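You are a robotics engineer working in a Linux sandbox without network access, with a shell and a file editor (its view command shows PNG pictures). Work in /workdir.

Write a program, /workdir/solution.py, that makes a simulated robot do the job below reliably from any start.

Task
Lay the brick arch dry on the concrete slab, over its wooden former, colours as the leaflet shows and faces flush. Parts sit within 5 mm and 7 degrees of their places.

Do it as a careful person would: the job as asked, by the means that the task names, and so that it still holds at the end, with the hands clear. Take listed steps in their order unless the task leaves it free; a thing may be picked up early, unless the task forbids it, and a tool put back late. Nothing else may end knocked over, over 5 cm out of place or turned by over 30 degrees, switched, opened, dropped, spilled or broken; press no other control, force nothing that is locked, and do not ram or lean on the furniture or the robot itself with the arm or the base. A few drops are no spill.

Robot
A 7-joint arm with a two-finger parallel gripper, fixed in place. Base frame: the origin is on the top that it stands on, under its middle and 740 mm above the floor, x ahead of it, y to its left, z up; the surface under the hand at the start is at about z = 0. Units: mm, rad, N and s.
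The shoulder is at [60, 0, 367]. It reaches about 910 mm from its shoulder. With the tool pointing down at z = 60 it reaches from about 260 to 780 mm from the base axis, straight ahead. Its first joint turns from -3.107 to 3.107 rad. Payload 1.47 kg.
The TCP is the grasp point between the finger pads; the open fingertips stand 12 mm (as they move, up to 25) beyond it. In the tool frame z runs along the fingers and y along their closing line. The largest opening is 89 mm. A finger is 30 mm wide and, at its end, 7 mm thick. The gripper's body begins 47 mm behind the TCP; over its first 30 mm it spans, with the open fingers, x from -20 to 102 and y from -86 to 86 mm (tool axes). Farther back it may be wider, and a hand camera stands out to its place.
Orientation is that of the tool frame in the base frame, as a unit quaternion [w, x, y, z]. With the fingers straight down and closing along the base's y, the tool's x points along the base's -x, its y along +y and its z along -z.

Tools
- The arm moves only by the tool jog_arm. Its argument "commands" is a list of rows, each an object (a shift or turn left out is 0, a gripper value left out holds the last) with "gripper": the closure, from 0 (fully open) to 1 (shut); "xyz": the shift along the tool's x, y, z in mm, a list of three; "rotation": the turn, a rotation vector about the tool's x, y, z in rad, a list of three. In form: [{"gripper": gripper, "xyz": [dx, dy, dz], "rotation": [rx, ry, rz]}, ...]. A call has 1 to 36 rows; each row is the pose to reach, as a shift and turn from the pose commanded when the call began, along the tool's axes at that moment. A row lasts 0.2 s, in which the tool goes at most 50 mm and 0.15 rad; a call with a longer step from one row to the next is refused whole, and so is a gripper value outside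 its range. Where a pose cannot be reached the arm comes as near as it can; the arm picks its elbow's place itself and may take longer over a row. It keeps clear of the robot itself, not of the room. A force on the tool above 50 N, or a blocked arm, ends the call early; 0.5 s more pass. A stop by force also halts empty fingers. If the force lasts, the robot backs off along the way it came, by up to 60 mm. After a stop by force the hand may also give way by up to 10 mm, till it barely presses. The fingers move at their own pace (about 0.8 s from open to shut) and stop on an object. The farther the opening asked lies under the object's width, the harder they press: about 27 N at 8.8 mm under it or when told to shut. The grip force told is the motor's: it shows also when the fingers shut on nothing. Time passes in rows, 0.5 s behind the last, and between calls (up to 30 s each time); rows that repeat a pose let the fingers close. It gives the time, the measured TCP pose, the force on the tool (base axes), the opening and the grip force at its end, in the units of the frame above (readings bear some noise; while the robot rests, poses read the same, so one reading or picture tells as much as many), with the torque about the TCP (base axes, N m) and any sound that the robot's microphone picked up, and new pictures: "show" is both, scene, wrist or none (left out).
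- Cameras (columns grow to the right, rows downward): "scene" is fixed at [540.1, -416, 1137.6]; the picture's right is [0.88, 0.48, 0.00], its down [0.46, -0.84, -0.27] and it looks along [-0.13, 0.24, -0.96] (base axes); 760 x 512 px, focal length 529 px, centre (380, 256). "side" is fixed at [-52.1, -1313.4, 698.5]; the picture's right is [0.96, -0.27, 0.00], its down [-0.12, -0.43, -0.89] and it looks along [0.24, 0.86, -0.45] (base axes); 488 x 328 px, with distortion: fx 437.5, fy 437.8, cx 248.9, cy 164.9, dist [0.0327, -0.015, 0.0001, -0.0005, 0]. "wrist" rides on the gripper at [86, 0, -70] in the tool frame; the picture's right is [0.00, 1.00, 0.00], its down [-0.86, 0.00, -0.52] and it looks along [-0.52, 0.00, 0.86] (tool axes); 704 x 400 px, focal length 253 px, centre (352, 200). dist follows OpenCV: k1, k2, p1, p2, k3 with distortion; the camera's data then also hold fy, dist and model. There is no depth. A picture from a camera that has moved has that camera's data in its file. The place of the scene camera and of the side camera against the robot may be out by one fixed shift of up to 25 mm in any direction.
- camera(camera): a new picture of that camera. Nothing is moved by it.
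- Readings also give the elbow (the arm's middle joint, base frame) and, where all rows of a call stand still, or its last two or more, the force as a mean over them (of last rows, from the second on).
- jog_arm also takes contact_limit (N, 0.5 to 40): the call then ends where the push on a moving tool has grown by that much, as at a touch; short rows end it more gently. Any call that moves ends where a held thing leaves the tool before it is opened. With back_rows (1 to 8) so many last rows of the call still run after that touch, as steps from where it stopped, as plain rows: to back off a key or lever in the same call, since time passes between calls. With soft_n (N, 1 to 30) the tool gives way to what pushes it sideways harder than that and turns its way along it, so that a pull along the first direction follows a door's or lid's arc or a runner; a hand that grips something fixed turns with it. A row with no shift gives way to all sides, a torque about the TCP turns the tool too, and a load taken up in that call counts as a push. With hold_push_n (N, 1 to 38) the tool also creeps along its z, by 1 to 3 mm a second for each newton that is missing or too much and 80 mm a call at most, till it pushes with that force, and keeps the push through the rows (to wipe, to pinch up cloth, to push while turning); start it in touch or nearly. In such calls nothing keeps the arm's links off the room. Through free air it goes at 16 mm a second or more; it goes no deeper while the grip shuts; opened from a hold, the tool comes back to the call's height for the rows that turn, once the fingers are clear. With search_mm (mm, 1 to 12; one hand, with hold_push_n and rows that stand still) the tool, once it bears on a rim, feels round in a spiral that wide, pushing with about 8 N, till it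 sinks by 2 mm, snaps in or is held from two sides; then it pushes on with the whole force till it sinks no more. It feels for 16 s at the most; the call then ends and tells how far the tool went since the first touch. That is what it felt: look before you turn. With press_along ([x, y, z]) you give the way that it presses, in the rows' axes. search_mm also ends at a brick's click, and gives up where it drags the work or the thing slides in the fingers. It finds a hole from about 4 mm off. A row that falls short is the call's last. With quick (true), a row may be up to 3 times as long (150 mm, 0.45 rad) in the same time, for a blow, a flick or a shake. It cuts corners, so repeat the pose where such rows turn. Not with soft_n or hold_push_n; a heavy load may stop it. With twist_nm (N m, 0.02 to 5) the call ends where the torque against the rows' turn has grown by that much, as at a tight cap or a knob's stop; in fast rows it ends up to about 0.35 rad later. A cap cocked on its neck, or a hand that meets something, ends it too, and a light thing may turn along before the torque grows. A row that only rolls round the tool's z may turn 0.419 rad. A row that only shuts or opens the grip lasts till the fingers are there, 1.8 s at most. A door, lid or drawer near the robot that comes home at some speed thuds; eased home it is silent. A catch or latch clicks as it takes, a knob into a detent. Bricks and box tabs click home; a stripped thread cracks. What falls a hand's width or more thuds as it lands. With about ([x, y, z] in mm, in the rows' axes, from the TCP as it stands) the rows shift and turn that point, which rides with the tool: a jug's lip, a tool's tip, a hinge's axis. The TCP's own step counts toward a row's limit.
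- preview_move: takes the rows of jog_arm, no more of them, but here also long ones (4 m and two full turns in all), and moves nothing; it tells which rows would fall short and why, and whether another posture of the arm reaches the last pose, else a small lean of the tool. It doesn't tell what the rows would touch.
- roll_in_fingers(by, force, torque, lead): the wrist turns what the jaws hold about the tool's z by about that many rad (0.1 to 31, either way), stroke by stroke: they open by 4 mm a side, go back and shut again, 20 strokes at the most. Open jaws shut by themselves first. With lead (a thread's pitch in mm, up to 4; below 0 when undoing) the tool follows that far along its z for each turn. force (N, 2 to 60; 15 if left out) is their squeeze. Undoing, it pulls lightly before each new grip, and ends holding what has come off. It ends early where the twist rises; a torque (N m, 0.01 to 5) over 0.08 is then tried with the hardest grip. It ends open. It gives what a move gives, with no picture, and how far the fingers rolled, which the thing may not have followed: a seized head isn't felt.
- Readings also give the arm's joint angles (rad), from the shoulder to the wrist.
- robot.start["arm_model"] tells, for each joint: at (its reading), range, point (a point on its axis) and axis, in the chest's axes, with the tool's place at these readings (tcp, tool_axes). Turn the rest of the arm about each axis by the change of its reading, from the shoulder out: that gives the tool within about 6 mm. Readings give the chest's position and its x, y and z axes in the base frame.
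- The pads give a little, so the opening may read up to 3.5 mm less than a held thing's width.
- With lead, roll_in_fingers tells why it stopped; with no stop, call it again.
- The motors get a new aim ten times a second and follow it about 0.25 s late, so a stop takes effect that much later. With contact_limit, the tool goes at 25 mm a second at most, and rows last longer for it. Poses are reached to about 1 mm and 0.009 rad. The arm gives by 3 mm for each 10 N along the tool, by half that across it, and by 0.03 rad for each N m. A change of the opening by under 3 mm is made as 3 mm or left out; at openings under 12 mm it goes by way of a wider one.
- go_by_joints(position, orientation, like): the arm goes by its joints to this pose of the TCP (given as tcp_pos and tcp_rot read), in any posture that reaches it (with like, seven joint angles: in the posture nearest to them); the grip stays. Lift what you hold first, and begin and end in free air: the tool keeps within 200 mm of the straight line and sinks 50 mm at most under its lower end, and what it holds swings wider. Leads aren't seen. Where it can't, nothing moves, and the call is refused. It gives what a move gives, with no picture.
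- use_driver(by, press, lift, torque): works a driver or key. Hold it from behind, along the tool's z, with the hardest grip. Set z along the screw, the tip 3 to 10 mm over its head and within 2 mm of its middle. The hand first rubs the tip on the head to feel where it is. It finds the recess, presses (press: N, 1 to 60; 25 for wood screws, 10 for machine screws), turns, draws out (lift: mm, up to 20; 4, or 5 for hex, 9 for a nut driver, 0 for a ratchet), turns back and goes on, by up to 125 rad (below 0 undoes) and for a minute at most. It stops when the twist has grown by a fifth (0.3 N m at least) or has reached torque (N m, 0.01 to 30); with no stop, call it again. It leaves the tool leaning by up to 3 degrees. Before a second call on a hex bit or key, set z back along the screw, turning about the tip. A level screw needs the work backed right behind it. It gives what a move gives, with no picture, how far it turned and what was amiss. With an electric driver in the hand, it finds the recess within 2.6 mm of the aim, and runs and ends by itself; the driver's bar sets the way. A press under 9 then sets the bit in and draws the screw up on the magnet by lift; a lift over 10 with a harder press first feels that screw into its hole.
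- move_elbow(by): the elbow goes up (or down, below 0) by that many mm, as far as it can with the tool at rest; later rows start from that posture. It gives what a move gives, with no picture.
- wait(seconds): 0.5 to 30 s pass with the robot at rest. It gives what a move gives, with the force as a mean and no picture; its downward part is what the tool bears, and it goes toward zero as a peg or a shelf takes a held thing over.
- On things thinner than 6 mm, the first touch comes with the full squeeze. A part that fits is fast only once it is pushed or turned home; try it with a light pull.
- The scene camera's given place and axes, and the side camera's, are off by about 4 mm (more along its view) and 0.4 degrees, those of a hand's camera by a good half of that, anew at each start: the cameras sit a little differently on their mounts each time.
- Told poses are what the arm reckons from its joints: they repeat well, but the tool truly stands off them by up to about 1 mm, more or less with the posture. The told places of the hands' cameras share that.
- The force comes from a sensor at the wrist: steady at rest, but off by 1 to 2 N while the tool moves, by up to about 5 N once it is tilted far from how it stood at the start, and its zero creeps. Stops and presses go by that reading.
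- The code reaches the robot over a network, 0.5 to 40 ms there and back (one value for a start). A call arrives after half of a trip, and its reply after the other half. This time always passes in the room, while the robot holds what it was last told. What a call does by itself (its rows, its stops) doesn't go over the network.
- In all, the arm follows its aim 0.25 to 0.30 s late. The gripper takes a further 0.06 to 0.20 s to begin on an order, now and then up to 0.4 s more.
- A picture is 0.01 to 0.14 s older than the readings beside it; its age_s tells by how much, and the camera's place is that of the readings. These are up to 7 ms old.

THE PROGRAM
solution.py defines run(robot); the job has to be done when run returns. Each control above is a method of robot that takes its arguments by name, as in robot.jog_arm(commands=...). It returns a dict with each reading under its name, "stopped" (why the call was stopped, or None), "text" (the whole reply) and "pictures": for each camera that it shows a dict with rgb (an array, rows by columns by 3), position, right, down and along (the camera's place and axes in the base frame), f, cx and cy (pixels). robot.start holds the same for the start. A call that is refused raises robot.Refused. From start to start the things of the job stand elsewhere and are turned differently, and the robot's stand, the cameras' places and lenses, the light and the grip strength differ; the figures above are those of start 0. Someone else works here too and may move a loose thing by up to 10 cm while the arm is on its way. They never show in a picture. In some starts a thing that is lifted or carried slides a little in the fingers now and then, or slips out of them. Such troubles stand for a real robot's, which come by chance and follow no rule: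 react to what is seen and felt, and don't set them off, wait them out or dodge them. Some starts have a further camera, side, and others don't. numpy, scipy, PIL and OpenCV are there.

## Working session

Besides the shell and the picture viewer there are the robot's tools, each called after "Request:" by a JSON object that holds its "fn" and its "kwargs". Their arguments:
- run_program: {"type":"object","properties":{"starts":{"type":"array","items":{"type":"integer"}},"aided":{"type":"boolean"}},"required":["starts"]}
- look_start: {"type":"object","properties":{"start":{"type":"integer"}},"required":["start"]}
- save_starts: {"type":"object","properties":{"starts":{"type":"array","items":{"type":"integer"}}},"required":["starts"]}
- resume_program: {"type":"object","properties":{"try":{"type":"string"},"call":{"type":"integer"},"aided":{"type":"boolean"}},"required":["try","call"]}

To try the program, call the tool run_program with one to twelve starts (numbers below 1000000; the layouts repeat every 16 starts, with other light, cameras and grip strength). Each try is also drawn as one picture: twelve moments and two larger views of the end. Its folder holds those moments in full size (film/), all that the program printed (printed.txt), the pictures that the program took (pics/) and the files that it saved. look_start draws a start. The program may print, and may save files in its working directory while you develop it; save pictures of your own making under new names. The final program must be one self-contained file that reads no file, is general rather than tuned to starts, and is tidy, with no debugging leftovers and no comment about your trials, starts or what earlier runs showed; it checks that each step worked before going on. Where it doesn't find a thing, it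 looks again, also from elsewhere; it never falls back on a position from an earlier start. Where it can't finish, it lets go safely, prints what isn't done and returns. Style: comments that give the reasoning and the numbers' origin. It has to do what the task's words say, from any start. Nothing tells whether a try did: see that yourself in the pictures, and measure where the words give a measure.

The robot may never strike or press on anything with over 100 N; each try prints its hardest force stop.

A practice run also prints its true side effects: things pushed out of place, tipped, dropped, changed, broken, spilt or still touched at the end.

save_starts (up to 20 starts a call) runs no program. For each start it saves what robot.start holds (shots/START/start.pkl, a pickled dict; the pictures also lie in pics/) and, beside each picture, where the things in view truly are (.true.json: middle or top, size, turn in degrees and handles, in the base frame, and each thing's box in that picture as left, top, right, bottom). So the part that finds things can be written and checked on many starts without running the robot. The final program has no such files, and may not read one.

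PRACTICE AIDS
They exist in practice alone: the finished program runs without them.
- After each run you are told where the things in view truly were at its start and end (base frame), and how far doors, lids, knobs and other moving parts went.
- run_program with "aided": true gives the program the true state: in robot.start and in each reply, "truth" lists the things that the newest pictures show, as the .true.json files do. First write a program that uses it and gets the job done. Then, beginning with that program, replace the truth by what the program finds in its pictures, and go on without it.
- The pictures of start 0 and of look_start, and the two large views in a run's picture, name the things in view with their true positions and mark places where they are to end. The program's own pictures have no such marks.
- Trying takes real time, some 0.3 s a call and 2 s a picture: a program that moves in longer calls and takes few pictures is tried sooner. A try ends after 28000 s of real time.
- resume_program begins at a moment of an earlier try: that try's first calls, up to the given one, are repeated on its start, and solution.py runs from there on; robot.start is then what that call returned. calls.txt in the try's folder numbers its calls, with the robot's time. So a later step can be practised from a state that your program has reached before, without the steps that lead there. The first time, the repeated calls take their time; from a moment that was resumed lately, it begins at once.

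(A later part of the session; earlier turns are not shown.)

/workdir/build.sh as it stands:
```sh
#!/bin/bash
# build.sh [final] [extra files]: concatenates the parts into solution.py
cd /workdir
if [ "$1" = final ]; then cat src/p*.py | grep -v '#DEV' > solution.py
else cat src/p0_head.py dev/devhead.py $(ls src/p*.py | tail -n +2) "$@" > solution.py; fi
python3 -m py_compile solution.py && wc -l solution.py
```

```bash
cd /workdir; cat src/p6_site*
```

```text
# ---------------------------------------------------------------------------------------------
# Knowing where everything is
# ---------------------------------------------------------------------------------------------

class Trouble(Exception):
    """The job cannot go on."""


class Site:
    """What is known of the table and of all on it, kept up to date from the wrist camera."""

    def __init__(self, arm):
        self.arm = arm
        self.balance = self.table = self.wall = self.slab = None
        self.correction = np.eye(4)
        self.fixtures = [STAND, COLUMN]
        self.parts = []
        self.seats = arch_seats(np.eye(4))
        self.held = None        # its pose is in the tool frame
        self.arch_in_doubt = False

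    @property
    def in_hand(self):
        return self.held.at(self.arm.tool @ self.held.T)

    @property
    def visible(self):
        return self.fixtures + self.parts + ([self.in_hand] if self.held else [])

    @property
    def obstacles(self):
        return [self.wall] + self.fixtures + self.parts

    def floor(self, points):
        """The height of the table or the slab under the points."""
        if self.slab is None:
            return np.zeros(len(points))
        local = place(inverse(self.slab.T), points)
        return self.slab.T[2, 3] * (abs(local[:, :2]) < SLAB.corners.max(0)[:2]).all(1)

    def on_slab(self, thing):
        return self.floor(thing.centre[None])[0] > 0

    def settled(self, thing):
        """The thing set flat on the table; None if it leans or lies on something else."""
        flat = thing.settled()
        distance, angle = thing.error_to(flat.T)
        return flat if distance < 3 and angle < 0.07 else None

    def missing(self):
        """One seat for each part that is known neither on the table nor in the hand."""
        seats = list(self.seats)
        for part in self.parts + [self.held] * bool(self.held):
            taken = next((seat for seat in seats if seat.suits(part)), None)
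            seats = [seat for seat in seats if seat is not taken]
        return seats

    def filling(self, seat):
        """The part that sits well in this seat, if any."""
        return next((part for part in self.parts
                     if seat.suits(part) and (part.error_to(seat.T) < GOOD_FIT).all()), None)

    # Getting about

    def go_over(self, goal, onward=()):
        """Move the hand to above the goal; False unless it can go on there and to the poses after.

        The arm picks its posture as it rises, so the swing is planned anew after each rise.
        """
        arm, cramped = self.arm, False
        if abs(arm.wanted - arm.opening) > 3 and not self.held:
            arm.grip(arm.wanted)
        for _ in range(12):
            way = route(arm.aim, arm.joints, goal, arm.opening, self.held, self.obstacles)
            if way and way[0] is arm.aim:
                return arm.swing(way[1]) and (not onward or arm.can_follow([goal, *onward]))
            if cramped and not way or way and not arm.line(way[0], 40):
                break
            if not way:
                cramped = True
                self.withdraw()
        log('  NO ROUTE', goal[:3, 3])  #DEV
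        return False

    def go_to(self, goal, onward=()):
        return self.go_over(goal, onward) and self.arm.line(goal, 40)

    def withdraw(self):
        """Get the hand out of a tight place, gently and by the roomiest way."""
        arm, obstacles = self.arm, Obstacles(self.obstacles)
        back = -arm.aim[:3, 2]
        ways = [unit(Z + share * back) for share in (0, 0.5, 1, 3, 100)]

        def room(way):
            tools = [shifted(arm.aim, way * distance) for distance in (8, 20, 35, 60)]
            gaps = [obstacles.hand_gap(T, arm.opening) for T in tools]
            if self.held:
                gaps += [obstacles.gap(place(T @ self.held.T, self.held.kind.skin)) for T in tools]
            return np.minimum(gaps, 10).sum() + 5 * way[2]

        arm.line(shifted(arm.aim, 60 * max(ways, key=room)), contact_limit=20)

    # Taking pictures

    def views_of(self, pictures):
        return [View(p, self.balance, self.correction, p["opening"]) for p in pictures]

    def look(self):
        return self.views_of([self.arm.picture()])[0]

    def pictures_from(self, poses):
        """Pictures from those of the poses that are in reach and well clear of everything."""
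        obstacles = Obstacles(self.obstacles)
        return [self.arm.picture() for T in poses
                if min(obstacles.hand_gap(T, FULL_OPENING), obstacles.arm_gap(T)) > 25
                and self.go_to(T)]

    def tour(self, offset=0.0):
        """Pictures of the whole table: a near ring looking inward, a far ring looking down."""
        poses = []
        for radius, lean in ((270, 0.15), (610, 0.5)):
            ring = [aimed_at(place(pose(SHOULDER * [1, 1, 0], Z * b), X * radius), 480, b, lean)
                    for b in np.arange(120, -121, -5) * DEG + offset]
            ring = [T for T in ring if self.wall.distance(T[:3, 3]) > 150
                    and inside_table(self.table, T[:3, 3]) > -30]
            poses = poses[::-1] + thinned(ring, len(ring) // 6 + 2)
        return self.pictures_from(poses)

    def round_about(self, point, height, slants=None):
        """Pictures of one spot with the TCP that high, at these headings and leans of the hand.

        If none are given: from both sides and from beyond it, as seen from the robot.
        """
        bearing = np.arctan2(point[1], point[0] - SHOULDER[0])
        slants = slants or [(bearing + heading, lean) for heading, lean in (
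            (1.5, 0.05), (1.5, 0.8), (0, 0.05), (0, 0.7), (-1.5, 0.8), (-1.5, 0.05))]
        trials = [[aimed_at(point, d, *slant) for d in range(200, 900, 10)] for slant in slants]
        return self.pictures_from([next(T for T in poses if T[2, 3] > height) for poses in trials])

    # Finding things

    def find_table(self, pictures, views_of):
        hues_seen = [hue for hue in (table_hue(picture["rgb"]) for picture in pictures) if hue]
        if not hues_seen:
            raise Trouble("the table is not to be seen")
        self.balance = np.median(hues_seen, 0)
        views = views_of(pictures)
        self.table = table_outline(views)
        self.wall = wall_behind(self.table)
        return views

    def survey(self):
        """Find the leaflet and the slab, fit the camera's mount to the slab, find the parts."""
        self.find_table([self.arm.robot.start["pictures"]["scene"]],
                        lambda pictures: [View(pictures[0], self.balance)])
        # Until all is known the hand stays well above the leaflet's top, the highest thing here.
        up, upright = raised(self.arm.aim, 370)
        if self.arm.line(up) and upright is not None:
            self.arm.swing(upright)
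        pictures = []
        for offset in (0, 12 * DEG, -12 * DEG):
            pictures += self.tour(offset)
            views = self.find_table(pictures, self.views_of)
            leaflet = search(views, self.fixtures, self.table, [LEAFLET], GREY, self.floor,
                             [GREY, BEIGE, RED])
            slab = search(views, self.fixtures + leaflet, self.table, [SLAB], GREY, self.floor)
            if slab and leaflet:
                break
        else:
            raise Trouble("the slab and the leaflet were not both found")
        slab, leaflet = slab[0], leaflet[0]
        self.fixtures += [leaflet, slab]
        views += self.views_of(self.round_about(slab.centre, 310))
        self.correction = calibrate(views, [slab], self.fixtures, self.correction)
        self.slab, self.seats = slab, arch_seats(slab.T)
        # The leaflet's outline says little about its place along the table: that is tried by steps.
        trials = [fit_edges(leaflet.at(leaflet.T @ pose(Y * shift)), views, [slab], ON_TABLE,
                            reaches=(4, 2)) for shift in range(-40, 41, 10)]
        leaflet.T = max(trials, key=lambda trial: edge_match(trial, views, [slab])).T
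        log('slab', slab.T[:3, 3], turn_of(slab.T), 'mount', self.correction[:3, 3], turn_of(self.correction) * 1000, len(views), 'leaflet', leaflet.centre, edge_match(leaflet, views, [slab]))  #DEV
        self.find_parts(views)

    def find_parts(self, views, near=None):
        """Search pictures for the missing parts; near a given spot also for ones that lean."""
        for colour, family in SORTS:
            def wanted():
                return [seat.kind for seat in self.missing()
                        if seat.colour == colour and seat.kind in family]

            if wanted():
                kinds = [kind for kind in family if kind in wanted()]
                self.parts += search(views, self.visible, self.table, kinds, colour, self.floor,
                                     most=len(wanted()))
            for kind in family:     # one too many of a kind was taken for the wrong one
                alike = [p for p in self.parts if p.kind is kind and p.colour == colour]
                if wanted() and len(alike) > sum(seat.suits(p) for seat in self.seats for p in alike[:1]):
                    self.parts.remove(min(alike, key=lambda p: edge_match(p, views, self.visible)))
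                    self.parts += search(views, self.visible, self.table, wanted()[:1], colour, self.floor)
            for kind in wanted() if near is not None else []:
                self.parts += search_anyhow(views, self.visible, self.table, [kind], colour, near)
        log('found', len(self.parts), 'missing', *map(str, self.missing()))  #DEV

    def refit(self, part, views):
        """The part as the pictures show it near its known pose, and how well that matches."""
        flat = self.settled(part)
        others = [thing for thing in self.visible if thing is not part]

        def fit_from(T):
            fitted = fit_edges(part.at(T), views, others, NEAR_FLAT if flat else NEARBY,
                               reaches=(5, 3, 2, 1.5, 1))
            return fitted, merit(fitted, views, others)

        start = (flat or part).T
        fitted, match = fit_from(start)
        if match < 0.75:        # it may have been knocked farther than one fit reaches
            nudges = itertools.product((-8, 0, 8), (-8, 0, 8), (-0.2, 0, 0.2))
            trials = [fit_from(pose(part.centre + (x, y, 0), Z * turn) @ shifted(start, -part.centre))
                      for x, y, turn in nudges]
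            best = max(trials, key=lambda trial: trial[1])
            fitted, match = best if best[1] > match + 0.1 else (fitted, match)
        log('  refit', str(part), fitted.centre, 'moved', fitted.centre - part.centre, fitted.error_to(part.T)[1] / DEG, 'match', match, bool(flat))  #DEV
        return fitted, match

    def remeasure(self, part, view):
        """Take a part's pose from a close picture; if it does not show there, forget it."""
        seen, match = self.refit(part, [view])
        part.T = seen.T
        if match < 0.6:
            self.parts.remove(part)
            self.arch_in_doubt |= self.on_slab(part)
            if not self.on_slab(part):
                self.find_parts([view])
        self.update(view)

    def review(self, views):
        """Forget the loose parts where the pictures show bare table; doubt the arch likewise."""
        for part in list(self.parts):
            share = colour_shares(part, views, self.visible)
            if self.on_slab(part) and share.sum() - share[part.colour] > 0.5:
                log('  doubt', str(part), part.centre, share)  #DEV
                self.arch_in_doubt = True
            elif not self.on_slab(part) and share[TABLE] > 0.15:
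                log('  gone', str(part), part.centre, share)  #DEV
                self.parts.remove(part)

    def update(self, view):
        """Take in what one picture shows to have moved."""
        count = len(self.parts)
        self.review([view])
        if len(self.parts) < count:
            self.find_parts([view])

    def inspect_arch(self):
        """Measure all that stands on the slab anew, from its far face, its ends and above."""
        face = self.slab.T[:3, 1] * np.sign(self.slab.T[:3, 1] @ (self.slab.centre - SHOULDER))
        facing = np.arctan2(face[1], face[0])
        slants = [(facing + heading, lean) for heading, lean in (
            (1.3, 0.0), (0.6, -0.3), (0, 0.6), (0, -0.3), (-0.6, -0.3), (-1.3, 0.0))]
        views = self.views_of(self.round_about(place(self.slab.T, Z * 110), 330, slants))
        self.check_arch(views)

    def check_arch(self, views):
        # Each part was measured from nearer by, so its pose stands unless another fits far better.
        for part in sorted(filter(self.on_slab, self.parts), key=lambda part: -part.centre[2]):
            before = merit(part, views, self.visible)
            if before < 0.8 and colour_shares(part, views, self.visible).sum() > 0.7:
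                seen, match = self.refit(part, views)
                if match > max(before + 0.2, 0.72):
                    part.T = seen.T
                elif before < 0.6:
                    self.parts.remove(part)
        for seat in self.seats[::-1]:       # a part that is missed may be in or near its seat
            if any(seat.suits(other) for other in self.missing()) and not overlaps(seat, self.parts):
                part = Thing(seat.kind, seat.colour, seat.T)
                if colour_shares(part, views, self.visible)[seat.colour] > 0.5:
                    seen, match = self.refit(part, views)
                    self.parts += [seen] if match > 0.72 else []
        log('  ARCH', [[round(v, 1) for v in min((p.error_to(s.T) / [1, DEG] for p in self.parts if s.suits(p)), key=sum, default=[99])] for s in self.seats])  #DEV
        self.review(views)
        if self.missing():
            self.find_parts(views, self.slab.centre)
        self.arch_in_doubt = False

    def recover(self, near, offset):
        """Look for the missing parts round a spot, and failing that all over the table."""
        near = near * [1, 1, 0]
        for take in (lambda: self.round_about(near, 310), lambda: self.tour(offset)):
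            if self.missing():
                views = self.views_of(take())
                self.review(views)
                self.find_parts(views, near)

    # Measuring at close range

    def drift(self, view):
        """The small shift by which this picture shows the slab and the former off their poses.

        It takes out the arm's own error near the seat. Without a plain sight of both it is nil.
        """
        former = self.filling(self.seats[0])
        guide = Thing(SLAB_WITH_FORMER, GREY, self.slab.T)
        others = [thing for thing in self.visible if thing not in (former, self.slab)]
        fitted = fit_edges(guide, [view], others, DRIFT, reaches=(2.5, 1.5, 1, 1))
        log('  drift', place(inverse(guide.T), fitted.T[:3, 3]), turn_of(inverse(guide.T) @ fitted.T) * 1000, edge_match(fitted, [view], others))  #DEV
        plain = former and edge_match(fitted, [view], others) > 0.8
        return fitted.T @ inverse(guide.T) if plain else np.eye(4)

    def fit_held(self, view, start):
        """The held part fitted to a picture from a first guess, and how well that matches."""
        part = fit_edges(start, [view], self.parts, IN_FINGERS, view.tool @ pose(Z * 6),
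                         reaches=(6, 4, 2, 1.5, 1))
        return merit(part, [view], self.parts), part

    def measure_held(self, view):
        """Measure, in free air, how the part sits in the fingers; False if that does not show."""
        expected = self.held.at(view.tool @ self.held.T)
        match, part = self.fit_held(view, expected)
        if match < 0.8:     # it may have slid or turned between the pads
            pads = view.tool @ pose(Z * 6)
            slips = itertools.product(range(-24, 25, 4), range(-12, 33, 4), range(-48, 49, 6))
            poses = np.array([pads @ pose([x, 0, z], Y * a * DEG) @ inverse(pads) @ expected.T
                              for x, z, a in slips])
            scores = Evidence([view], [part.colour], []).score(part.kind, poses, 12)
            trials = [self.fit_held(view, expected.at(poses[k])) for k in np.argsort(-scores)[:40:2]]
            match, part = max([(match + 0.1, part), *trials], key=lambda trial: trial[0])
        held = self.held.at(inverse(view.tool) @ part.T)
        log('  held', held.centre - self.held.centre, turn_of(held.T @ inverse(self.held.T)) / DEG, 'match', match)  #DEV
        if match > 0.5:
            self.held = held
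        return match > 0.5

    def has_slid(self, view):
        """Whether another pose in the fingers now fits the picture clearly better, or none does."""
        expected = self.held.at(view.tool @ self.held.T)
        before, (match, part) = merit(expected, [view], self.parts), self.fit_held(view, expected)
        moved = (part.error_to(expected.T) > [1.5, 2 * DEG]).any()
        log('  slid?', part.error_to(expected.T) / [1, DEG], 'match', match, before)  #DEV
        return moved and match > before + 0.12 or max(before, match) < 0.4
```

```bash
cd /workdir; cat src/p7_work*; cat dev/devhead.py
```

```text
# ---------------------------------------------------------------------------------------------
# Building
# ---------------------------------------------------------------------------------------------

class Mason:
    """Brings the parts to their seats one by one, and puts right what goes wrong on the way."""

    def __init__(self, arm, site):
        self.arm, self.site = arm, site
        self.barred = []        # poses of the tool at which a grasp has just failed
        self.width = 0.0        # of what is held

    def laid(self):
        """For each seat, the part that sits well in it and on well laid ones; else None."""
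        parts = []
        for k, seat in enumerate(self.site.seats):
            below = parts[-2:] if seat.kind is KEYSTONE else parts[max(k - 2, 0):][:1]
            parts.append(self.site.filling(seat) if all(below) else None)
        return parts

    def build(self):
        site = self.site
        searches, lost, checked = 0, 0, False
        for _ in range(110):
            if _time.time() > T0 + 2200: raise Trouble('DEV time limit')  #DEV
            laid = self.laid()
            seat = None if all(laid) else site.seats[laid.index(None)]
            lacking = seat and not any(seat.suits(p) and p not in laid for p in site.parts)
            if site.held:
                self.unload()
            elif site.arch_in_doubt or not (seat or checked):
                self.arm.set_opening(FULL_OPENING)
                site.inspect_arch()
                checked = True
            elif not seat:
                return
            elif len(site.missing()) > lost or lacking:
                searches = searches + 1 if len(site.missing()) <= lost else 0
                if searches > 2:
                    raise Trouble(f"a {seat} is nowhere to be seen")
                self.arm.set_opening(FULL_OPENING)
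                site.recover(self.arm.tool[:3, 3], searches * 10 * DEG)
                lost = len(site.missing())
            else:
                checked, lost = False, len(site.missing())
                self.make_move(*self.choose(seat, laid))
        raise Trouble("too many attempts have failed")

    def choose(self, seat, laid):
        """The next part to move, with its grasp and where it goes."""
        site = self.site
        things = site.obstacles
        spare = [part for part in site.parts if part not in laid]
        empty = [s for s, part in zip(site.seats, laid) if not part]
        astray = [part for part in spare
                  if min(s.distance(place(part.T, part.kind.skin)).min() for s in empty) < 4]

        def first(parts, plan):
            return next(((part, move) for part in parts if (move := plan(part))), None)

        def places(part):
            return resting_places(part, things, site.table, part.kind.stances)

        def aside(part):
            return any_move(part, places(part), things, self.barred)

        def make_room(parts, seats, limit=np.inf):
            return first(self.in_the_way(parts, seats, spare, limit), aside)

        # What lies where the arch is to be goes first, from the top down.
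        if astray:
            choice = first(sorted(astray, key=lambda part: -part.centre[2]), aside)
            for part in astray:
                choice = choice or make_room([part], places(part))
            if not choice:
                raise Trouble(f"a {astray[0]} lies in the way and cannot be taken")
            return choice
        # So does what the finished arch would shut in.
        finished = [site.wall, *site.fixtures, *site.seats]
        cornered = [part for part in spare
                    if site.slab.distance(part.centre) < 160 and not can_take(part, finished)]
        choice = first(cornered, lambda part: best_move(
            part, [seat] * seat.suits(part), things, self.barred, EASY) or aside(part))
        if choice:
            return choice

        suited = [part for part in spare if seat.suits(part)]
        best, cost = None, np.inf
        for part in suited:
            move = best_move(part, [seat], things, self.barred, cost)
            best, cost = ((part, move), move[0]) if move else (best, cost)
        if cost < EASY:
            return best
        choice = make_room(suited, [seat], EASY) or first(
            suited, lambda part: move_to_regrip(part, seat, things, site.table, self.barred))
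        if choice and choice[1][0] + 0.3 < cost:
            return choice
        choice = best or make_room(suited, [seat])
        for part in suited:
            choice = (choice or make_room([part], places(part))
                      or first([part], lambda part: move_to_tip(part, things, site.table, self.barred))
                      or first([part], aside))
        if not choice:
            raise Trouble(f"there is no way to bring a {seat}")
        return choice

    def in_the_way(self, parts, seats, spare, limit):
        """The loose parts that keep one of these parts from being taken to one of the seats."""
        fixed = [thing for thing in self.site.obstacles if thing not in spare]
        for part in parts:
            move = best_move(part, seats, fixed, self.barred, limit)
            if move:
                _, grasp, end = move
                alone = {other: Obstacles([other], table=False) for other in spare if other is not part}
                return [other for other, it in alone.items() if min(
                    *pick_gap(part, grasp, way_off(part), it, it), *put_gap(end, inverse(grasp.T), grasp.width, it)) < 5]
        return []

    def make_move(self, part, move):
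        _, grasp, seat = move
        log('MOVE', sum(map(bool, self.laid())), str(part), part.centre, '->', seat.centre, 'cost', move[0], 'w', grasp.width, 'lean', round(np.arccos(-.99999 * (part.T @ grasp.T)[2, 2]) / DEG), round(np.arccos(-.99999 * (seat.T @ grasp.T)[2, 2]) / DEG), 'real', _time.time() % 10000)  #DEV
        dump(self.site, f'state{self.arm.time:.0f}.pkl')  #DEV
        if self.has_way(part, grasp, seat) and self.pick(part, grasp) and self.put(seat):
            self.barred.clear()

    def has_way(self, part, grasp, seat):
        """Whether there is a way to carry the part from where it is to its seat."""
        if route(shifted(grasp.on(part), way_off(part)[-1]), None, offered(seat) @ grasp.T, grasp.width,
                 part.at(inverse(grasp.T)), [t for t in self.site.obstacles if t is not part]):
            return True
        log('  no way')  #DEV
        self.barred.append(grasp.on(part))
        return False

    def pick(self, part, grasp):
        """Look at the part from just above, grip it and lift it; False if it is not held."""
        arm, site = self.arm, self.site
        arm.set_opening(grasp.opening)
        tool = grasp.on(part)
        self.barred.append(tool)        # till the move has succeeded
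        if not site.go_to(tool @ pose(-Z * HOVER), [tool, shifted(tool, way_off(part)[-1])]):
            return self.back_away()
        site.remeasure(part, site.look())
        rest = [thing for thing in site.obstacles if thing is not part]
        gaps = pick_gap(part, grasp, way_off(part), Obstacles(rest), Obstacles([*rest, part]))
        if part not in site.parts or least(gaps, 1.5) < 0:
            return False
        tool = grasp.on(part)
        if not (arm.line(tool @ pose(-Z * (HOVER - 15))) and arm.line(tool, contact_limit=8)):
            return self.back_away()
        arm.grip(grasp.width - 14)      # 9 mm under the width gives the full squeeze
        if grasp.skew: log('  SKEW', grasp.skew / DEG, grasp.width, arm.opening)  #DEV
        if not -5 < arm.opening - grasp.width < 3 + 40 * abs(grasp.skew):
            arm.grip(grasp.opening)
            return self.back_away()
        self.barred.pop()
        site.parts.remove(part)
        site.arch_in_doubt |= site.on_slab(part)    # what lay under it may have shifted too
        site.held, self.width = part.at(inverse(arm.tool) @ grasp.squared(part)), arm.opening
        for shift in way_off(part):
            if not arm.line(shifted(tool, shift), 15):
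                break
        return self.still_holding()

    def back_away(self):
        """Something was not where it was thought to be: get clear and look again."""
        log('  MISHAP', self.arm.stopped)  #DEV
        self.site.arch_in_doubt |= self.site.floor(self.arm.tool[None, :3, 3])[0] > 0
        self.site.withdraw()
        self.site.update(self.site.look())
        return False

    def still_holding(self):
        """When the part has slipped out, the fingers close to the opening that was asked for."""
        site = self.site
        if "left" in (self.arm.stopped or "") or "held" in (self.arm.stopped or ""):
            self.arm.follow([self.arm.aim])
        if site.held and self.arm.opening < self.arm.wanted + 5:
            log('  DROPPED', site.in_hand.centre)  #DEV
            site.arch_in_doubt |= site.slab.distance(site.in_hand.centre * [1, 1, 0]) < 120
            site.held = None
            site.withdraw()
        return site.held is not None

    def put(self, seat):
        """Set the held part down in a seat and let go; False if that did not come about."""
        arm, site = self.arm, self.site
        for _ in range(4):
            end = seat.T @ inverse(site.held.T)
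            arrived = site.go_over(offered(seat) @ inverse(site.held.T), [end, end @ pose(-Z * HOVER)])
            if not (self.still_holding() and arrived):
                return False
            view = site.look()
            known = site.measure_held(view)
            site.update(view)
            free = Obstacles(site.parts).gap(place(seat.T, seat.kind.skin)) > -3.5
            room = least(put_gap(seat, site.held.T, self.width, Obstacles(site.obstacles)), 1)
            if not (known and free and room > 0) or site.arch_in_doubt and site.on_slab(seat):
                log('  cannot put', known, free, room)  #DEV
                return False
            outcome = self.lower(seat)
            log('  outcome', outcome)  #DEV
            if outcome == "seated":
                self.let_go(site.on_slab(seat))
                return True
            if outcome == "dropped":
                return False
            site.arch_in_doubt |= site.on_slab(seat) and outcome == "blocked"
            arm.line(shifted(arm.aim, OFFER * seat.way_out), 10, contact_limit=15)
            if not self.still_holding() or outcome == "blocked":
                return False
        return False

    def lower(self, seat):
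        """Bring the held part into its seat, by sight and then by feel; says how that ended."""
        arm, site = self.arm, self.site
        drift = np.eye(4)

        def tool_at(gap):
            return shifted(drift @ seat.T, gap * seat.way_out) @ inverse(site.held.T)

        # Any turn that the measuring asks for is made up in the free air.
        arm.line(shifted(tool_at(OFFER), Z * max(arm.aim[2, 3] - tool_at(OFFER)[2, 3], 0)))
        for gap in (OFFER, 6):
            arrived = arm.line(tool_at(gap), contact_limit=6)
            if not self.still_holding():
                return "dropped"
            if not arrived:
                break
            view, free_force = site.look(), arm.force
            if site.has_slid(view):
                return "slid"
            drift = site.drift(view) if site.on_slab(seat) else drift
        if not arrived and gap == OFFER:
            return "blocked"
        # The last of the way at 5 mm/s, for the arm stops a quarter of a second late. A part that
        # touches early is riding on a rim or a neighbour, and is eased the way that it is pushed.
        for _ in range(5):
            if apart(arm.tool, tool_at(0))[0] > 3.5:
                arm.line(tool_at(2.5), 2, contact_limit=4)
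            if not arm.stopped or apart(arm.tool, tool_at(0))[0] < 3.5:
                arm.line(tool_at(0), 1, contact_limit=4)
            if not self.still_holding():
                return "dropped"
            log('  at', place(inverse(site.slab.T), site.in_hand.centre) - place(inverse(site.slab.T), seat.centre), site.in_hand.error_to(seat.T)[1] / DEG, 'F', arm.force - free_force)  #DEV
            if apart(arm.tool, tool_at(0))[0] < 2.8:
                return "seated"
            push = np.cross(seat.way_out, np.cross(arm.force - free_force, seat.way_out))
            ease = 0.7 * unit(push) * (np.linalg.norm(push) > 0.5)
            drift = shifted(drift, ease)
            arm.line(shifted(arm.aim, ease + 3 * seat.way_out))
        return "blocked"

    def let_go(self, on_arch):
        """Open, back away and see how the part has come to rest."""
        arm, site = self.arm, self.site
        part, site.held = site.in_hand, None
        site.parts.append(part)
        arm.grip(self.width + 14)
        arm.line(arm.aim @ pose(-Z * HOVER), 20)
        view = site.look()
        site.remeasure(part, view)
        if on_arch:
            part.T = inverse(site.drift(view)) @ part.T
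            site.arch_in_doubt |= part not in self.laid()
        log('  LAID', [(k, place(inverse(site.slab.T), part.centre) - place(inverse(site.slab.T), s.centre), round(part.error_to(s.T)[1] / DEG, 1)) for k, s in enumerate(site.seats) if part.error_to(s.T)[0] < 15])  #DEV

    def unload(self):
        """Set a part that could not be laid down on a free spot of the table."""
        site = self.site
        if Obstacles(site.obstacles).gap(place(site.in_hand.T, site.held.kind.skin)) < 30:
            site.withdraw()
        if not self.still_holding():
            return
        site.measure_held(site.look())
        others, held = Obstacles(site.obstacles), site.held
        places = [Seat(s.kind, s.colour, s.T @ S, Z) for S in held.kind.symmetries
                  for s in resting_places(held, site.obstacles, site.table, held.kind.stances[:3])]
        for seat in sorted(places, key=lambda seat: (seat.T @ inverse(held.T))[2, 2]):
            if least(put_gap(seat, held.T, self.width, others)) > 0:
                self.put(seat)
                return
        raise Trouble(f"there is no place to set the {held} down")

    def give_up(self):
        """Leave nothing in the fingers and the hand clear of the work."""
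        arm, site = self.arm, self.site
        with contextlib.suppress(Trouble):
            for _ in range(3):
                if site.held:
                    self.unload()
        if site.held:       # straight down till it rests on something
            arm.line(shifted(arm.aim, -Z * arm.aim[2, 3]), contact_limit=5)
            arm.grip(self.width + 14)
            site.held = None
        if site.wall and Obstacles(site.obstacles).hand_gap(arm.aim, arm.opening) < 40:
            site.withdraw()


def run(robot):
    arm = Arm(robot)
    site = Site(arm)
    mason = Mason(arm, site)
    log('start', _time.time() % 10000)  #DEV
    try:
        site.survey()
        dump(site, 'world.pkl')  #DEV
        mason.build()
        print("The arch is laid.")
    except (Trouble, robot.Refused) as why:
        dump(site, 'last.pkl')  #DEV
        print(f"Stopped: {why}.")
        with contextlib.suppress(robot.Refused):
            mason.give_up()
        left = [str(seat) for seat, part in zip(site.seats, mason.laid()) if not part]
        print("Not laid:", ", ".join(left) or "nothing, but the last check was not made")
    log('end', _time.time() % 10000, _time.process_time())  #DEV

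DEBUG = False
import time as _time
np.set_printoptions(precision=2, suppress=True, linewidth=200, legacy='1.25')
def log(*a):
    with open('log.txt', 'a') as f:
        print(*[round(x, 2) if isinstance(x, float) else x for x in a], file=f)
T0 = _time.time()
def dump(site, name):
    import pickle
    if site.table is not None:
        pickle.dump((site.table, [([STRAIGHT, WEDGE, KEYSTONE, FORMER, SLAB, LEAFLET].index(k.kind), k.colour, k.T) for k in site.visible[2:]]), open(name, 'wb'))
```

```bash
cd /workdir; ./build.sh; cat dev/fz.py; cat dev/pt.py; cat dev/summ.py
```

```text
2018 solution.py
# fz.py mode seed n: planner fuzz. mode move: a part shifted by <=100 mm; drop: any stance near its path
from pt import *
RUNS=['012_start%d'%k for k in range(6)]+['013_start%d'%k for k in range(6,16)]
def case(mode,seed):
    rng=np.random.default_rng(seed); s=world(RUNS[seed%16]); k=int(rng.integers(16)); free=list(s.parts)
    rng.shuffle(free)
    for seat in s.seats[:k]:
        p=min((p for p in free if seat.suits(p)),key=lambda p:np.linalg.norm(p.centre-seat.centre)+rng.uniform(0,200)); p.T=seat.T; free.remove(p)
    cand=[p for p in free if s.seats[k].suits(p)]; p=cand[0]
    for o in cand[1:]: s.parts.remove(o)
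    o=Obstacles([t for t in s.obstacles if t is not p],table=False)
    for _ in range(500):
        if mode=='move':
            a=rng.uniform(0,7); xy=p.centre[:2]+rng.uniform(30,100)*np.array([np.cos(a),np.sin(a)]); T=pose([*xy,0],Z*rng.uniform(-.6,.6))@shifted(p.settled().T if p.kind is not FORMER or p.T[2,2]>.9 else pose([*p.centre[:2],0],Z*rng.uniform(0,7))@FORMER.stances[1],-p.centre*[1,1,0])
        else:
            xy=(p.centre+(s.seats[k].centre-p.centre)*rng.uniform(0,1))[:2]+rng.normal(0,50,2); st=p.kind.stances
            T=pose([*xy,0],Z*rng.uniform(0,7))@st[rng.integers(len(st))]
        pts=place(T,p.kind.skin)
        if o.gap(pts)>3 and inside_table(s.table,pts).min()>5 and np.linalg.norm(xy)<870 and STAND.distance(place(T,p.kind.centre)*[1,1,0]+80*Z)>0: break
    p.T=T
    return s,k,p
if __name__=='__main__':
    mode=sys.argv[1]; bad=0; n=int(sys.argv[3])
    for seed in range(int(sys.argv[2]),int(sys.argv[2])+n):
        s,k,p=case(mode,seed); d=f'{p} {p.centre.round()} up{p.T[2,:3].round(1)}'; t0=time.time(); out=play(s,9,k+1)
        if 'TROUBLE' in out[-1] or time.time()-t0>60: bad+='TROUBLE' in out[-1]; print(seed,d,len(out),out[-1][:60],round(time.time()-t0),flush=True)
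    print(mode,'bad',bad,'of',n)
# offline planner test on a try's world.pkl:  pt.py '<run glob>'
import sys,glob,os,time,pickle
sys.path.insert(0,'/workdir'); import solution; from solution import *
solution.log=lambda *a:None
KINDS=[STRAIGHT,WEDGE,KEYSTONE,FORMER,SLAB,LEAFLET]
def world(run,name='world'):
    table,w=pickle.load(open('/workdir/runs/'+run+'/'+name+'.pkl','rb'))
    things=[Thing(KINDS[k],c,T) for k,c,T in w]
    site=Site(None); site.table=table; site.wall=wall_behind(table)
    site.slab=[t for t in things if t.kind is SLAB][0]; site.seats=arch_seats(site.slab.T)
    site.fixtures+=[t for t in things if t.kind in KINDS[4:]]; site.parts=[t for t in things if t.kind in KINDS[:4]]
    return site
def play(site,steps=40,upto=16):
    m=Mason(None,site); out=[]; at=hand_down([450,0,370],0)
    for _ in range(steps):
        laid=m.laid()
        if all(laid[:upto]): break
        t0=time.time(); k=laid.index(None)
        try: part,(c,g,end)=m.choose(site.seats[k],laid)
        except Trouble as e: out.append(f'TROUBLE {k} {e} {time.time()-t0:.0f}s'); break
        tool=g.on(part)
        there=route(at,None,tool@pose(-Z*HOVER),g.opening,None,site.obstacles)
        back=route(shifted(tool,way_off(part)[-1]),None,offered(end)@g.T,g.width,part.at(inverse(g.T)),[t for t in site.obstacles if t is not part])
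        lean=lambda T: round(np.degrees(np.arccos(-(T@g.T)[2,2]*.99999)))
        out.append(f'{k}{"" if site.on_slab(end) else " ASIDE"+str(part.centre.round().astype(int))}:{c:.1f}{" SKEW%.0f"%(g.skew/DEG) if g.skew else ""}'+(f' w{g.width:.0f} {lean(part.T)}/{lean(end.T)}' if c>1.3 else '')+(f' {time.time()-t0:.0f}s' if time.time()-t0>5 else '')+('' if there and back else f' NOROUTE{bool(there)}{bool(back)}'))
        if not(there and back): m.barred.append(tool); continue
        m.barred.clear(); part.T=end.T if site.on_slab(end) else part.at(end.T).settled().T; at=end.T@g.T@pose(-Z*HOVER)
    else: out.append('TROUBLE endless')
    return out
def draw(site,extra=(),sc=.45):
    im=np.full((int(1700*sc),int(1300*sc),3),255,np.uint8)
    px=lambda p:np.c_[(p[:,0]+350)*sc,(950-p[:,1])*sc].astype(np.int32)
    cv2.polylines(im,[px(site.table)],True,(120,120,0))
    for t in [*site.fixtures,*site.parts,*extra]:
        for s in t.kind.body:
            c={GREY:(90,90,90),BEIGE:(60,170,210),RED:(0,0,220)}[t.colour]
            cv2.polylines(im,[cv2.convexHull(px(place(t.T,s.corners)))],True,(0,200,0) if any(t is e for e in extra) else c)
    return im
if __name__=='__main__':
    for run in [os.path.dirname(p)[14:] for a in sys.argv[1:] for p in sorted(glob.glob('/workdir/runs/'+a+'/world.pkl'))]:
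        t0=time.time(); print(run,' | '.join(play(world(run))),round(time.time()-t0),flush=True)
# summ.py glob: the unusual events of each try
import sys,glob,re,os
for run in sorted(glob.glob('/workdir/runs/'+sys.argv[1]),key=lambda r:(r.split('_start')[0],int(r.split('_start')[1]))):
    if not os.path.exists(run+'/log.txt'): continue
    L=open(run+'/log.txt').read().splitlines(); ev=[]; k='-'; t=0; laid=[]; arch=''
    for l in L:
        w=l.split()
        if not w: continue
        if w[0]=='jog': t=w[2] if w[1]=='swing' else w[1]
        tag=None
        if w[0]=='MOVE': k=w[1]; n=locals().get('n',0)+1
        elif w[0] in('MISHAP','DROPPED','doubt','gone','cannot','NO','REFUSED','preview','no'): tag=w[0]
        elif w[0]=='outcome' and w[1]!='seated': tag=w[1]
        elif w[0]=='found' and (w[1]!='16' or k!='-'): tag='found'+w[1]
        elif w[0]=='ARCH': arch=l; tag='ARCH'
        elif w[0]=='LAID' and w[1]=='[]': tag='aside'
        elif w[0]=='held':
            v=[float(x) for x in re.findall(r'-?\d+\.?\d*',l)]
            if max(map(abs,v[:6]))>2.5: tag=f'slide({max(map(abs,v[:3])):.0f}mm,{max(map(abs,v[3:6])):.0f}d,m{v[6]})'
        if 'passed its limit' in l and w[0]=='jog': tag='FORCE'
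        if tag: ev.append(f'{k}@{float(t):.0f}:{tag}')
    e=[[float(x) for x in p.split(',')] for p in re.findall(r'\[([\d., ]+)\]',arch)]
    st=[float(l.split()[1]) for l in L if l.split()[:1] in(['start'],['end'])]
    print(run[14:],'moves',sum(l.startswith('MOVE') for l in L),'real',round((st[-1]-st[0])%10000),'worst',e and (max(x[0] for x in e),max(x[-1] for x in e)),' '.join(ev[:int(sys.argv[2]) if len(sys.argv)>2 else 14]),len(ev))
```

Request:
{"fn": "run_program", "kwargs": {"starts": [100,103,104,107,108,101]}}

```text
start 100: the program ran to its end; ended at 708 s after 487 calls; force stops 0; side effects: none; picture: runs/014_start100/film.png
truly, at the start (base frame, mm): wooden former middle [211.0, -198.0, 50.0], turned 43.0 degrees; red straight brick middle [575.0, -74.0, 15.0], turned 51.0 degrees; red straight brick middle [430.0, -204.0, 15.0], turned 103.0 degrees; beige straight brick middle [312.0, 64.0, 15.0], turned 45.0 degrees; beige straight brick middle [697.0, -11.0, 15.0], turned 131.0 degrees; red straight brick middle [196.0, -366.0, 15.0], turned -148.0 degrees; red straight brick middle [758.0, 70.0, 15.0], turned -2.0 degrees; beige wedge brick middle [304.0, -231.0, 20.0], turned 57.0 degrees; beige wedge brick middle [587.0, 222.0, 20.0], turned 50.0 degrees; red wedge brick middle [143.0, -305.0, 20.0], turned 48.0 degrees; red wedge brick middle [688.0, 334.0, 20.0], turned 60.0 degrees; beige wedge brick middle [260.0, -446.0, 33.0], turned 172.0 degrees; beige wedge brick middle [695.0, 150.0, 33.0], turned 12.0 degrees; red wedge brick middle [529.0, 306.0, 33.0], turned -148.0 degrees; red wedge brick middle [318.0, 177.0, 33.0], turned 176.0 degrees; grey keystone middle [696.0, 468.0, 42.0], turned -47.0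 degrees
truly, at the end (base frame, mm): wooden former middle [435.0, 4.0, 109.0], turned 45.0 degrees; red straight brick middle [521.0, 90.0, 97.0], turned 45.0 degrees; red straight brick middle [350.0, -84.0, 37.0], turned 45.0 degrees; beige straight brick middle [521.0, 89.0, 67.0], turned 45.0 degrees; beige straight brick middle [348.0, -83.0, 67.0], turned 45.0 degrees; red straight brick middle [349.0, -82.0, 97.0], turned -135.0 degrees; red straight brick middle [521.0, 89.0, 37.0], turned -135.0 degrees; beige wedge brick middle [517.0, 86.0, 132.0], turned -135.0 degrees; beige wedge brick middle [353.0, -80.0, 132.0], turned -135.0 degrees; red wedge brick middle [507.0, 76.0, 171.0], turned -135.0 degrees; red wedge brick middle [362.0, -69.0, 170.0], turned -135.0 degrees; beige wedge brick middle [489.0, 58.0, 202.0], turned 45.0 degrees; beige wedge brick middle [381.0, -50.0, 202.0], turned 45.0 degrees; red wedge brick middle [463.0, 32.0, 223.0], turned 45.0 degrees; red wedge brick middle [406.0, -26.0, 222.0], turned 45.0 degrees; grey keystone middle [435.0, 4.0, 239.0], turned -135.0 degrees
The arch is laid.

start 103: the program ran to its end; ended at 806 s after 579 calls; force stops 0; side effects: none; picture: runs/014_start103/film.png
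truly, at the start (base frame, mm): wooden former middle [194.0, -248.0, 87.0], turned -73.0 degrees; red straight brick middle [204.0, 213.0, 15.0], turned -166.0 degrees; red straight brick middle [103.0, 252.0, 15.0], turned -167.0 degrees; beige straight brick middle [436.0, 147.0, 15.0], turned -103.0 degrees; beige straight brick middle [423.0, 616.0, 15.0], turned 26.0 degrees; red straight brick middle [477.0, -47.0, 15.0], turned 173.0 degrees; red straight brick middle [205.0, 458.0, 15.0], turned -69.0 degrees; beige wedge brick middle [257.0, -60.0, 20.0], turned 106.0 degrees; beige wedge brick middle [435.0, 388.0, 20.0], turned 69.0 degrees; red wedge brick middle [416.0, -200.0, 20.0], turned 94.0 degrees; red wedge brick middle [331.0, 578.0, 20.0], turned 91.0 degrees; beige wedge brick middle [384.0, -76.0, 33.0], turned 106.0 degrees; beige wedge brick middle [354.0, 411.0, 33.0], turned -98.0 degrees; red wedge brick middle [404.0, 490.0, 33.0], turned 86.0 degrees; red wedge brick middle [494.0, 498.0, 33.0], turned -111.0 degrees; grey keystone middle [396.0, 713.0, 42.0], turned 2.0 degrees
truly, at the end (base frame, mm): wooden former middle [305.0, 210.0, 109.0], turned 90.0 degrees; red straight brick middle [305.0, 330.0, 97.0], turned -90.0 degrees; red straight brick middle [305.0, 88.0, 97.0], turned 90.0 degrees; beige straight brick middle [305.0, 330.0, 67.0], turned 90.0 degrees; beige straight brick middle [305.0, 89.0, 67.0], turned 90.0 degrees; red straight brick middle [307.0, 89.0, 37.0], turned 89.0 degrees; red straight brick middle [305.0, 330.0, 37.0], turned -90.0 degrees; beige wedge brick middle [305.0, 328.0, 132.0], turned -90.0 degrees; beige wedge brick middle [305.0, 133.0, 202.0], turned -90.0 degrees; red wedge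 brick middle [307.0, 313.0, 170.0], turned -90.0 degrees; red wedge brick middle [305.0, 107.0, 170.0], turned -90.0 degrees; beige wedge brick middle [305.0, 92.0, 132.0], turned -90.0 degrees; beige wedge brick middle [305.0, 287.0, 202.0], turned 90.0 degrees; red wedge brick middle [305.0, 251.0, 222.0], turned -90.0 degrees; red wedge brick middle [307.0, 169.0, 222.0], turned 90.0 degrees; grey keystone middle [307.0, 209.0, 239.0], turned 90.0 degrees
The arch is laid.

start 104: the program ran to its end; ended at 746 s after 545 calls; force stops 0; side effects: none; picture: runs/014_start104/film.png
truly, at the start (base frame, mm): wooden former middle [216.0, -206.0, 87.0], turned -92.0 degrees; red straight brick middle [471.0, 183.0, 15.0], turned 99.0 degrees; red straight brick middle [453.0, 332.0, 15.0], turned 78.0 degrees; beige straight brick middle [420.0, 34.0, 15.0], turned 173.0 degrees; beige straight brick middle [506.0, 685.0, 15.0], turned 96.0 degrees; red straight brick middle [452.0, -105.0, 15.0], turned 129.0 degrees; red straight brick middle [210.0, 472.0, 15.0], turned 21.0 degrees; beige wedge brick middle [206.0, 33.0, 20.0], turned 84.0 degrees; beige wedge brick middle [349.0, 489.0, 20.0], turned 54.0 degrees; red wedge brick middle [322.0, -122.0, 20.0], turned 102.0 degrees; red wedge brick middle [373.0, 608.0, 20.0], turned 92.0 degrees; beige wedge brick middle [392.0, 114.0, 33.0], turned 21.0 degrees; beige wedge brick middle [454.0, 502.0, 33.0], turned -123.0 degrees; red wedge brick middle [154.0, 265.0, 33.0], turned 78.0 degrees; red wedge brick middle [412.0, 726.0, 33.0], turned -172.0 degrees; grey keystone middle [213.0, 615.0, 42.0], turned 98.0 degrees
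truly, at the end (base frame, mm): wooden former middle [305.0, 211.0, 109.0], turned 90.0 degrees; red straight brick middle [304.0, 89.0, 37.0], turned -90.0 degrees; red straight brick middle [306.0, 332.0, 97.0], turned -90.0 degrees; beige straight brick middle [305.0, 333.0, 67.0], turned -90.0 degrees; beige straight brick middle [305.0, 90.0, 67.0], turned -90.0 degrees; red straight brick middle [305.0, 332.0, 37.0], turned -90.0 degrees; red straight brick middle [305.0, 89.0, 97.0], turned -90.0 degrees; beige wedge brick middle [305.0, 94.0, 132.0], turned 90.0 degrees; beige wedge brick middle [305.0, 328.0, 132.0], turned 90.0 degrees; red wedge brick middle [305.0, 313.0, 170.0], turned -90.0 degrees; red wedge brick middle [305.0, 108.0, 171.0], turned -90.0 degrees; beige wedge brick middle [306.0, 287.0, 202.0], turned -90.0 degrees; beige wedge brick middle [306.0, 134.0, 202.0], turned 90.0 degrees; red wedge brick middle [305.0, 252.0, 222.0], turned -90.0 degrees; red wedge brick middle [306.0, 170.0, 223.0], turned -90.0 degrees; grey keystone middle [305.0, 212.0, 239.0], turned 90.0 degrees
The arch is laid.

start 107: the program ran to its end; ended at 686 s after 465 calls; force stops 0; side effects: none; picture: runs/014_start107/film.png
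truly, at the start (base frame, mm): wooden former middle [222.0, -183.0, 87.0], turned -81.0 degrees; red straight brick middle [513.0, 408.0, 15.0], turned 77.0 degrees; red straight brick middle [443.0, 237.0, 15.0], turned 169.0 degrees; beige straight brick middle [494.0, -197.0, 15.0], turned -64.0 degrees; beige straight brick middle [401.0, 366.0, 15.0], turned 179.0 degrees; red straight brick middle [399.0, -67.0, 15.0], turned 15.0 degrees; red straight brick middle [486.0, 535.0, 15.0], turned -135.0 degrees; beige wedge brick middle [308.0, -66.0, 20.0], turned 82.0 degrees; beige wedge brick middle [380.0, 494.0, 20.0], turned 75.0 degrees; red wedge brick middle [351.0, -167.0, 20.0], turned 68.0 degrees; red wedge brick middle [323.0, 630.0, 20.0], turned 56.0 degrees; beige wedge brick middle [518.0, -32.0, 33.0], turned 13.0 degrees; beige wedge brick middle [249.0, 464.0, 33.0], turned 70.0 degrees; red wedge brick middle [150.0, 485.0, 33.0], turned 57.0 degrees; red wedge brick middle [205.0, 687.0, 33.0], turned -68.0 degrees; grey keystone middle [153.0, 269.0, 42.0], turned 128.0 degrees
truly, at the end (base frame, mm): wooden former middle [306.0, 209.0, 109.0], turned 90.0 degrees; red straight brick middle [305.0, 88.0, 37.0], turned -90.0 degrees; red straight brick middle [304.0, 332.0, 97.0], turned -91.0 degrees; beige straight brick middle [304.0, 332.0, 67.0], turned 90.0 degrees; beige straight brick middle [305.0, 88.0, 67.0], turned 90.0 degrees; red straight brick middle [305.0, 88.0, 97.0], turned -90.0 degrees; red straight brick middle [305.0, 331.0, 37.0], turned 90.0 degrees; beige wedge brick middle [305.0, 328.0, 132.0], turned -90.0 degrees; beige wedge brick middle [306.0, 92.0, 132.0], turned -90.0 degrees; red wedge brick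 middle [305.0, 312.0, 170.0], turned -90.0 degrees; red wedge brick middle [305.0, 106.0, 171.0], turned -90.0 degrees; beige wedge brick middle [305.0, 133.0, 202.0], turned -90.0 degrees; beige wedge brick middle [305.0, 286.0, 201.0], turned -90.0 degrees; red wedge brick middle [305.0, 251.0, 222.0], turned 90.0 degrees; red wedge brick middle [305.0, 168.0, 222.0], turned 90.0 degrees; grey keystone middle [305.0, 211.0, 239.0], turned -90.0 degrees
The arch is laid.

start 108: the program ran to its end; ended at 669 s after 492 calls; force stops 0; side effects: none; picture: runs/014_start108/film.png
truly, at the start (base frame, mm): wooden former middle [163.0, -233.0, 87.0], turned -75.0 degrees; red straight brick middle [485.0, 44.0, 15.0], turned 78.0 degrees; red straight brick middle [469.0, 186.0, 15.0], turned -139.0 degrees; beige straight brick middle [487.0, -88.0, 15.0], turned -95.0 degrees; beige straight brick middle [439.0, 391.0, 15.0], turned 115.0 degrees; red straight brick middle [432.0, -337.0, 15.0], turned -98.0 degrees; red straight brick middle [491.0, 572.0, 15.0], turned -82.0 degrees; beige wedge brick middle [361.0, -177.0, 20.0], turned 101.0 degrees; beige wedge brick middle [268.0, 338.0, 20.0], turned 87.0 degrees; red wedge brick middle [282.0, -288.0, 20.0], turned 63.0 degrees; red wedge brick middle [354.0, 496.0, 20.0], turned 91.0 degrees; beige wedge brick middle [486.0, -195.0, 33.0], turned 40.0 degrees; beige wedge brick middle [331.0, 650.0, 33.0], turned 30.0 degrees; red wedge brick middle [172.0, 512.0, 33.0], turned -166.0 degrees; red wedge brick middle [202.0, 651.0, 33.0], turned -123.0 degrees; grey keystone middle [186.0, 379.0, 42.0], turned -27.0 degrees
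truly, at the end (base frame, mm): wooden former middle [305.0, 109.0, 109.0], turned -90.0 degrees; red straight brick middle [305.0, 231.0, 37.0], turned -90.0 degrees; red straight brick middle [306.0, 232.0, 97.0], turned 90.0 degrees; beige straight brick middle [306.0, -12.0, 67.0], turned 90.0 degrees; beige straight brick middle [305.0, 232.0, 67.0], turned 90.0 degrees; red straight brick middle [306.0, -11.0, 97.0], turned -90.0 degrees; red straight brick middle [307.0, -11.0, 37.0], turned -90.0 degrees; beige wedge brick middle [306.0, -7.0, 132.0], turned 90.0 degrees; beige wedge brick middle [306.0, 186.0, 202.0], turned 90.0 degrees; red wedge brick middle [306.0, 212.0, 170.0], turned -90.0 degrees; red wedge brick middle [307.0, 7.0, 171.0], turned -90.0 degrees; beige wedge brick middle [305.0, 227.0, 132.0], turned 90.0 degrees; beige wedge brick middle [306.0, 33.0, 202.0], turned -90.0 degrees; red wedge brick middle [306.0, 68.0, 223.0], turned -90.0 degrees; red wedge brick middle [306.0, 151.0, 222.0], turned -90.0 degrees; grey keystone middle [306.0, 111.0, 239.0], turned 90.0 degrees
The arch is laid.

start 101: the program ran to its end; ended at 995 s after 713 calls; force stops 0; side effects: none; picture: runs/014_start101/film.png
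truly, at the start (base frame, mm): wooden former middle [67.0, -205.0, 87.0], turned 38.0 degrees; red straight brick middle [703.0, -6.0, 15.0], turned 172.0 degrees; red straight brick middle [370.0, -282.0, 15.0], turned 53.0 degrees; beige straight brick middle [509.0, -174.0, 15.0], turned -111.0 degrees; beige straight brick middle [593.0, -97.0, 15.0], turned 159.0 degrees; red straight brick middle [278.0, -383.0, 15.0], turned 179.0 degrees; red straight brick middle [351.0, 104.0, 15.0], turned 83.0 degrees; beige wedge brick middle [195.0, -249.0, 20.0], turned 37.0 degrees; beige wedge brick middle [521.0, 124.0, 20.0], turned 15.0 degrees; red wedge brick middle [77.0, -346.0, 20.0], turned 80.0 degrees; red wedge brick middle [608.0, 243.0, 20.0], turned 72.0 degrees; beige wedge brick middle [196.0, -465.0, 33.0], turned 109.0 degrees; beige wedge brick middle [802.0, 172.0, 33.0], turned 89.0 degrees; red wedge brick middle [762.0, 320.0, 33.0], turned 113.0 degrees; red wedge brick middle [682.0, 106.0, 33.0], turned -48.0 degrees; grey keystone middle [566.0, 18.0, 42.0], turned 151.0 degrees
truly, at the end (base frame, mm): wooden former middle [364.0, -67.0, 109.0], turned 45.0 degrees; red straight brick middle [278.0, -153.0, 97.0], turned 45.0 degrees; red straight brick middle [279.0, -153.0, 37.0], turned 45.0 degrees; beige straight brick middle [278.0, -153.0, 67.0], turned 45.0 degrees; beige straight brick middle [449.0, 18.0, 67.0], turned -135.0 degrees; red straight brick middle [449.0, 18.0, 37.0], turned 45.0 degrees; red straight brick middle [450.0, 19.0, 97.0], turned 45.0 degrees; beige wedge brick middle [447.0, 16.0, 132.0], turned -135.0 degrees; beige wedge brick middle [418.0, -13.0, 202.0], turned 45.0 degrees; red wedge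 brick middle [292.0, -140.0, 170.0], turned 45.0 degrees; red wedge brick middle [436.0, 5.0, 170.0], turned 45.0 degrees; beige wedge brick middle [281.0, -151.0, 132.0], turned 45.0 degrees; beige wedge brick middle [310.0, -121.0, 202.0], turned -135.0 degrees; red wedge brick middle [335.0, -97.0, 222.0], turned 45.0 degrees; red wedge brick middle [393.0, -39.0, 223.0], turned 45.0 degrees; grey keystone middle [363.0, -68.0, 239.0], turned -135.0 degrees
The arch is laid.
```

```bash
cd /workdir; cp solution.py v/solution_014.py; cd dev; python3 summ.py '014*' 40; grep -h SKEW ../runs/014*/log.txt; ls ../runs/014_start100
```

```text
014_start100 moves 18 real 826 worst (2.1, 2.7) 0@121:slide(0mm,3d,m0.8) 15@658:aside 15@708:ARCH 3
014_start101 moves 22 real 1133 worst (2.1, 1.6) 0@111:REFUSED 12@546:aside 14@649:aside 15@700:doubt 15@700:cannot 15@718:aside 15@739:ARCH 15@763:doubt 15@763:cannot 15@782:aside 15@803:ARCH 15@827:doubt 15@827:cannot 15@846:aside 15@867:ARCH 15@891:doubt 15@891:cannot 15@912:aside 15@934:ARCH 15@995:ARCH 20
014_start103 moves 20 real 930 worst (2.5, 3.1) 0@111:aside 0@135:slide(3mm,2d,m0.88) 0@140:slid 0@156:aside 4@336:aside 7@463:DROPPED 7@486:ARCH 7@486:found16 13@709:slide(5mm,4d,m0.89) 15@806:ARCH 10
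014_start104 moves 19 real 887 worst (2.5, 2.4) 0@119:aside 4@304:aside 14@661:aside 15@712:slide(3mm,0d,m0.85) 15@716:slid 15@746:ARCH 6
014_start107 moves 16 real 813 worst (2.7, 1.5) 12@529:REFUSED 15@686:ARCH 2
014_start108 moves 17 real 789 worst (1.8, 1.8) 12@528:aside 15@669:ARCH 2
  SKEW -8.0 68.0 71.4
  SKEW -8.0 56.76 58.5
  SKEW -8.0 50.0 50.0
calls.txt
film
film.png
log.txt
pics
printed.txt
solution.py
state135.pkl
state172.pkl
state208.pkl
state243.pkl
state285.pkl
state316.pkl
state352.pkl
state383.pkl
state415.pkl
state453.pkl
state487.pkl
state521.pkl
state551.pkl
state586.pkl
state618.pkl
state658.pkl
state69.pkl
state98.pkl
world.pkl
```

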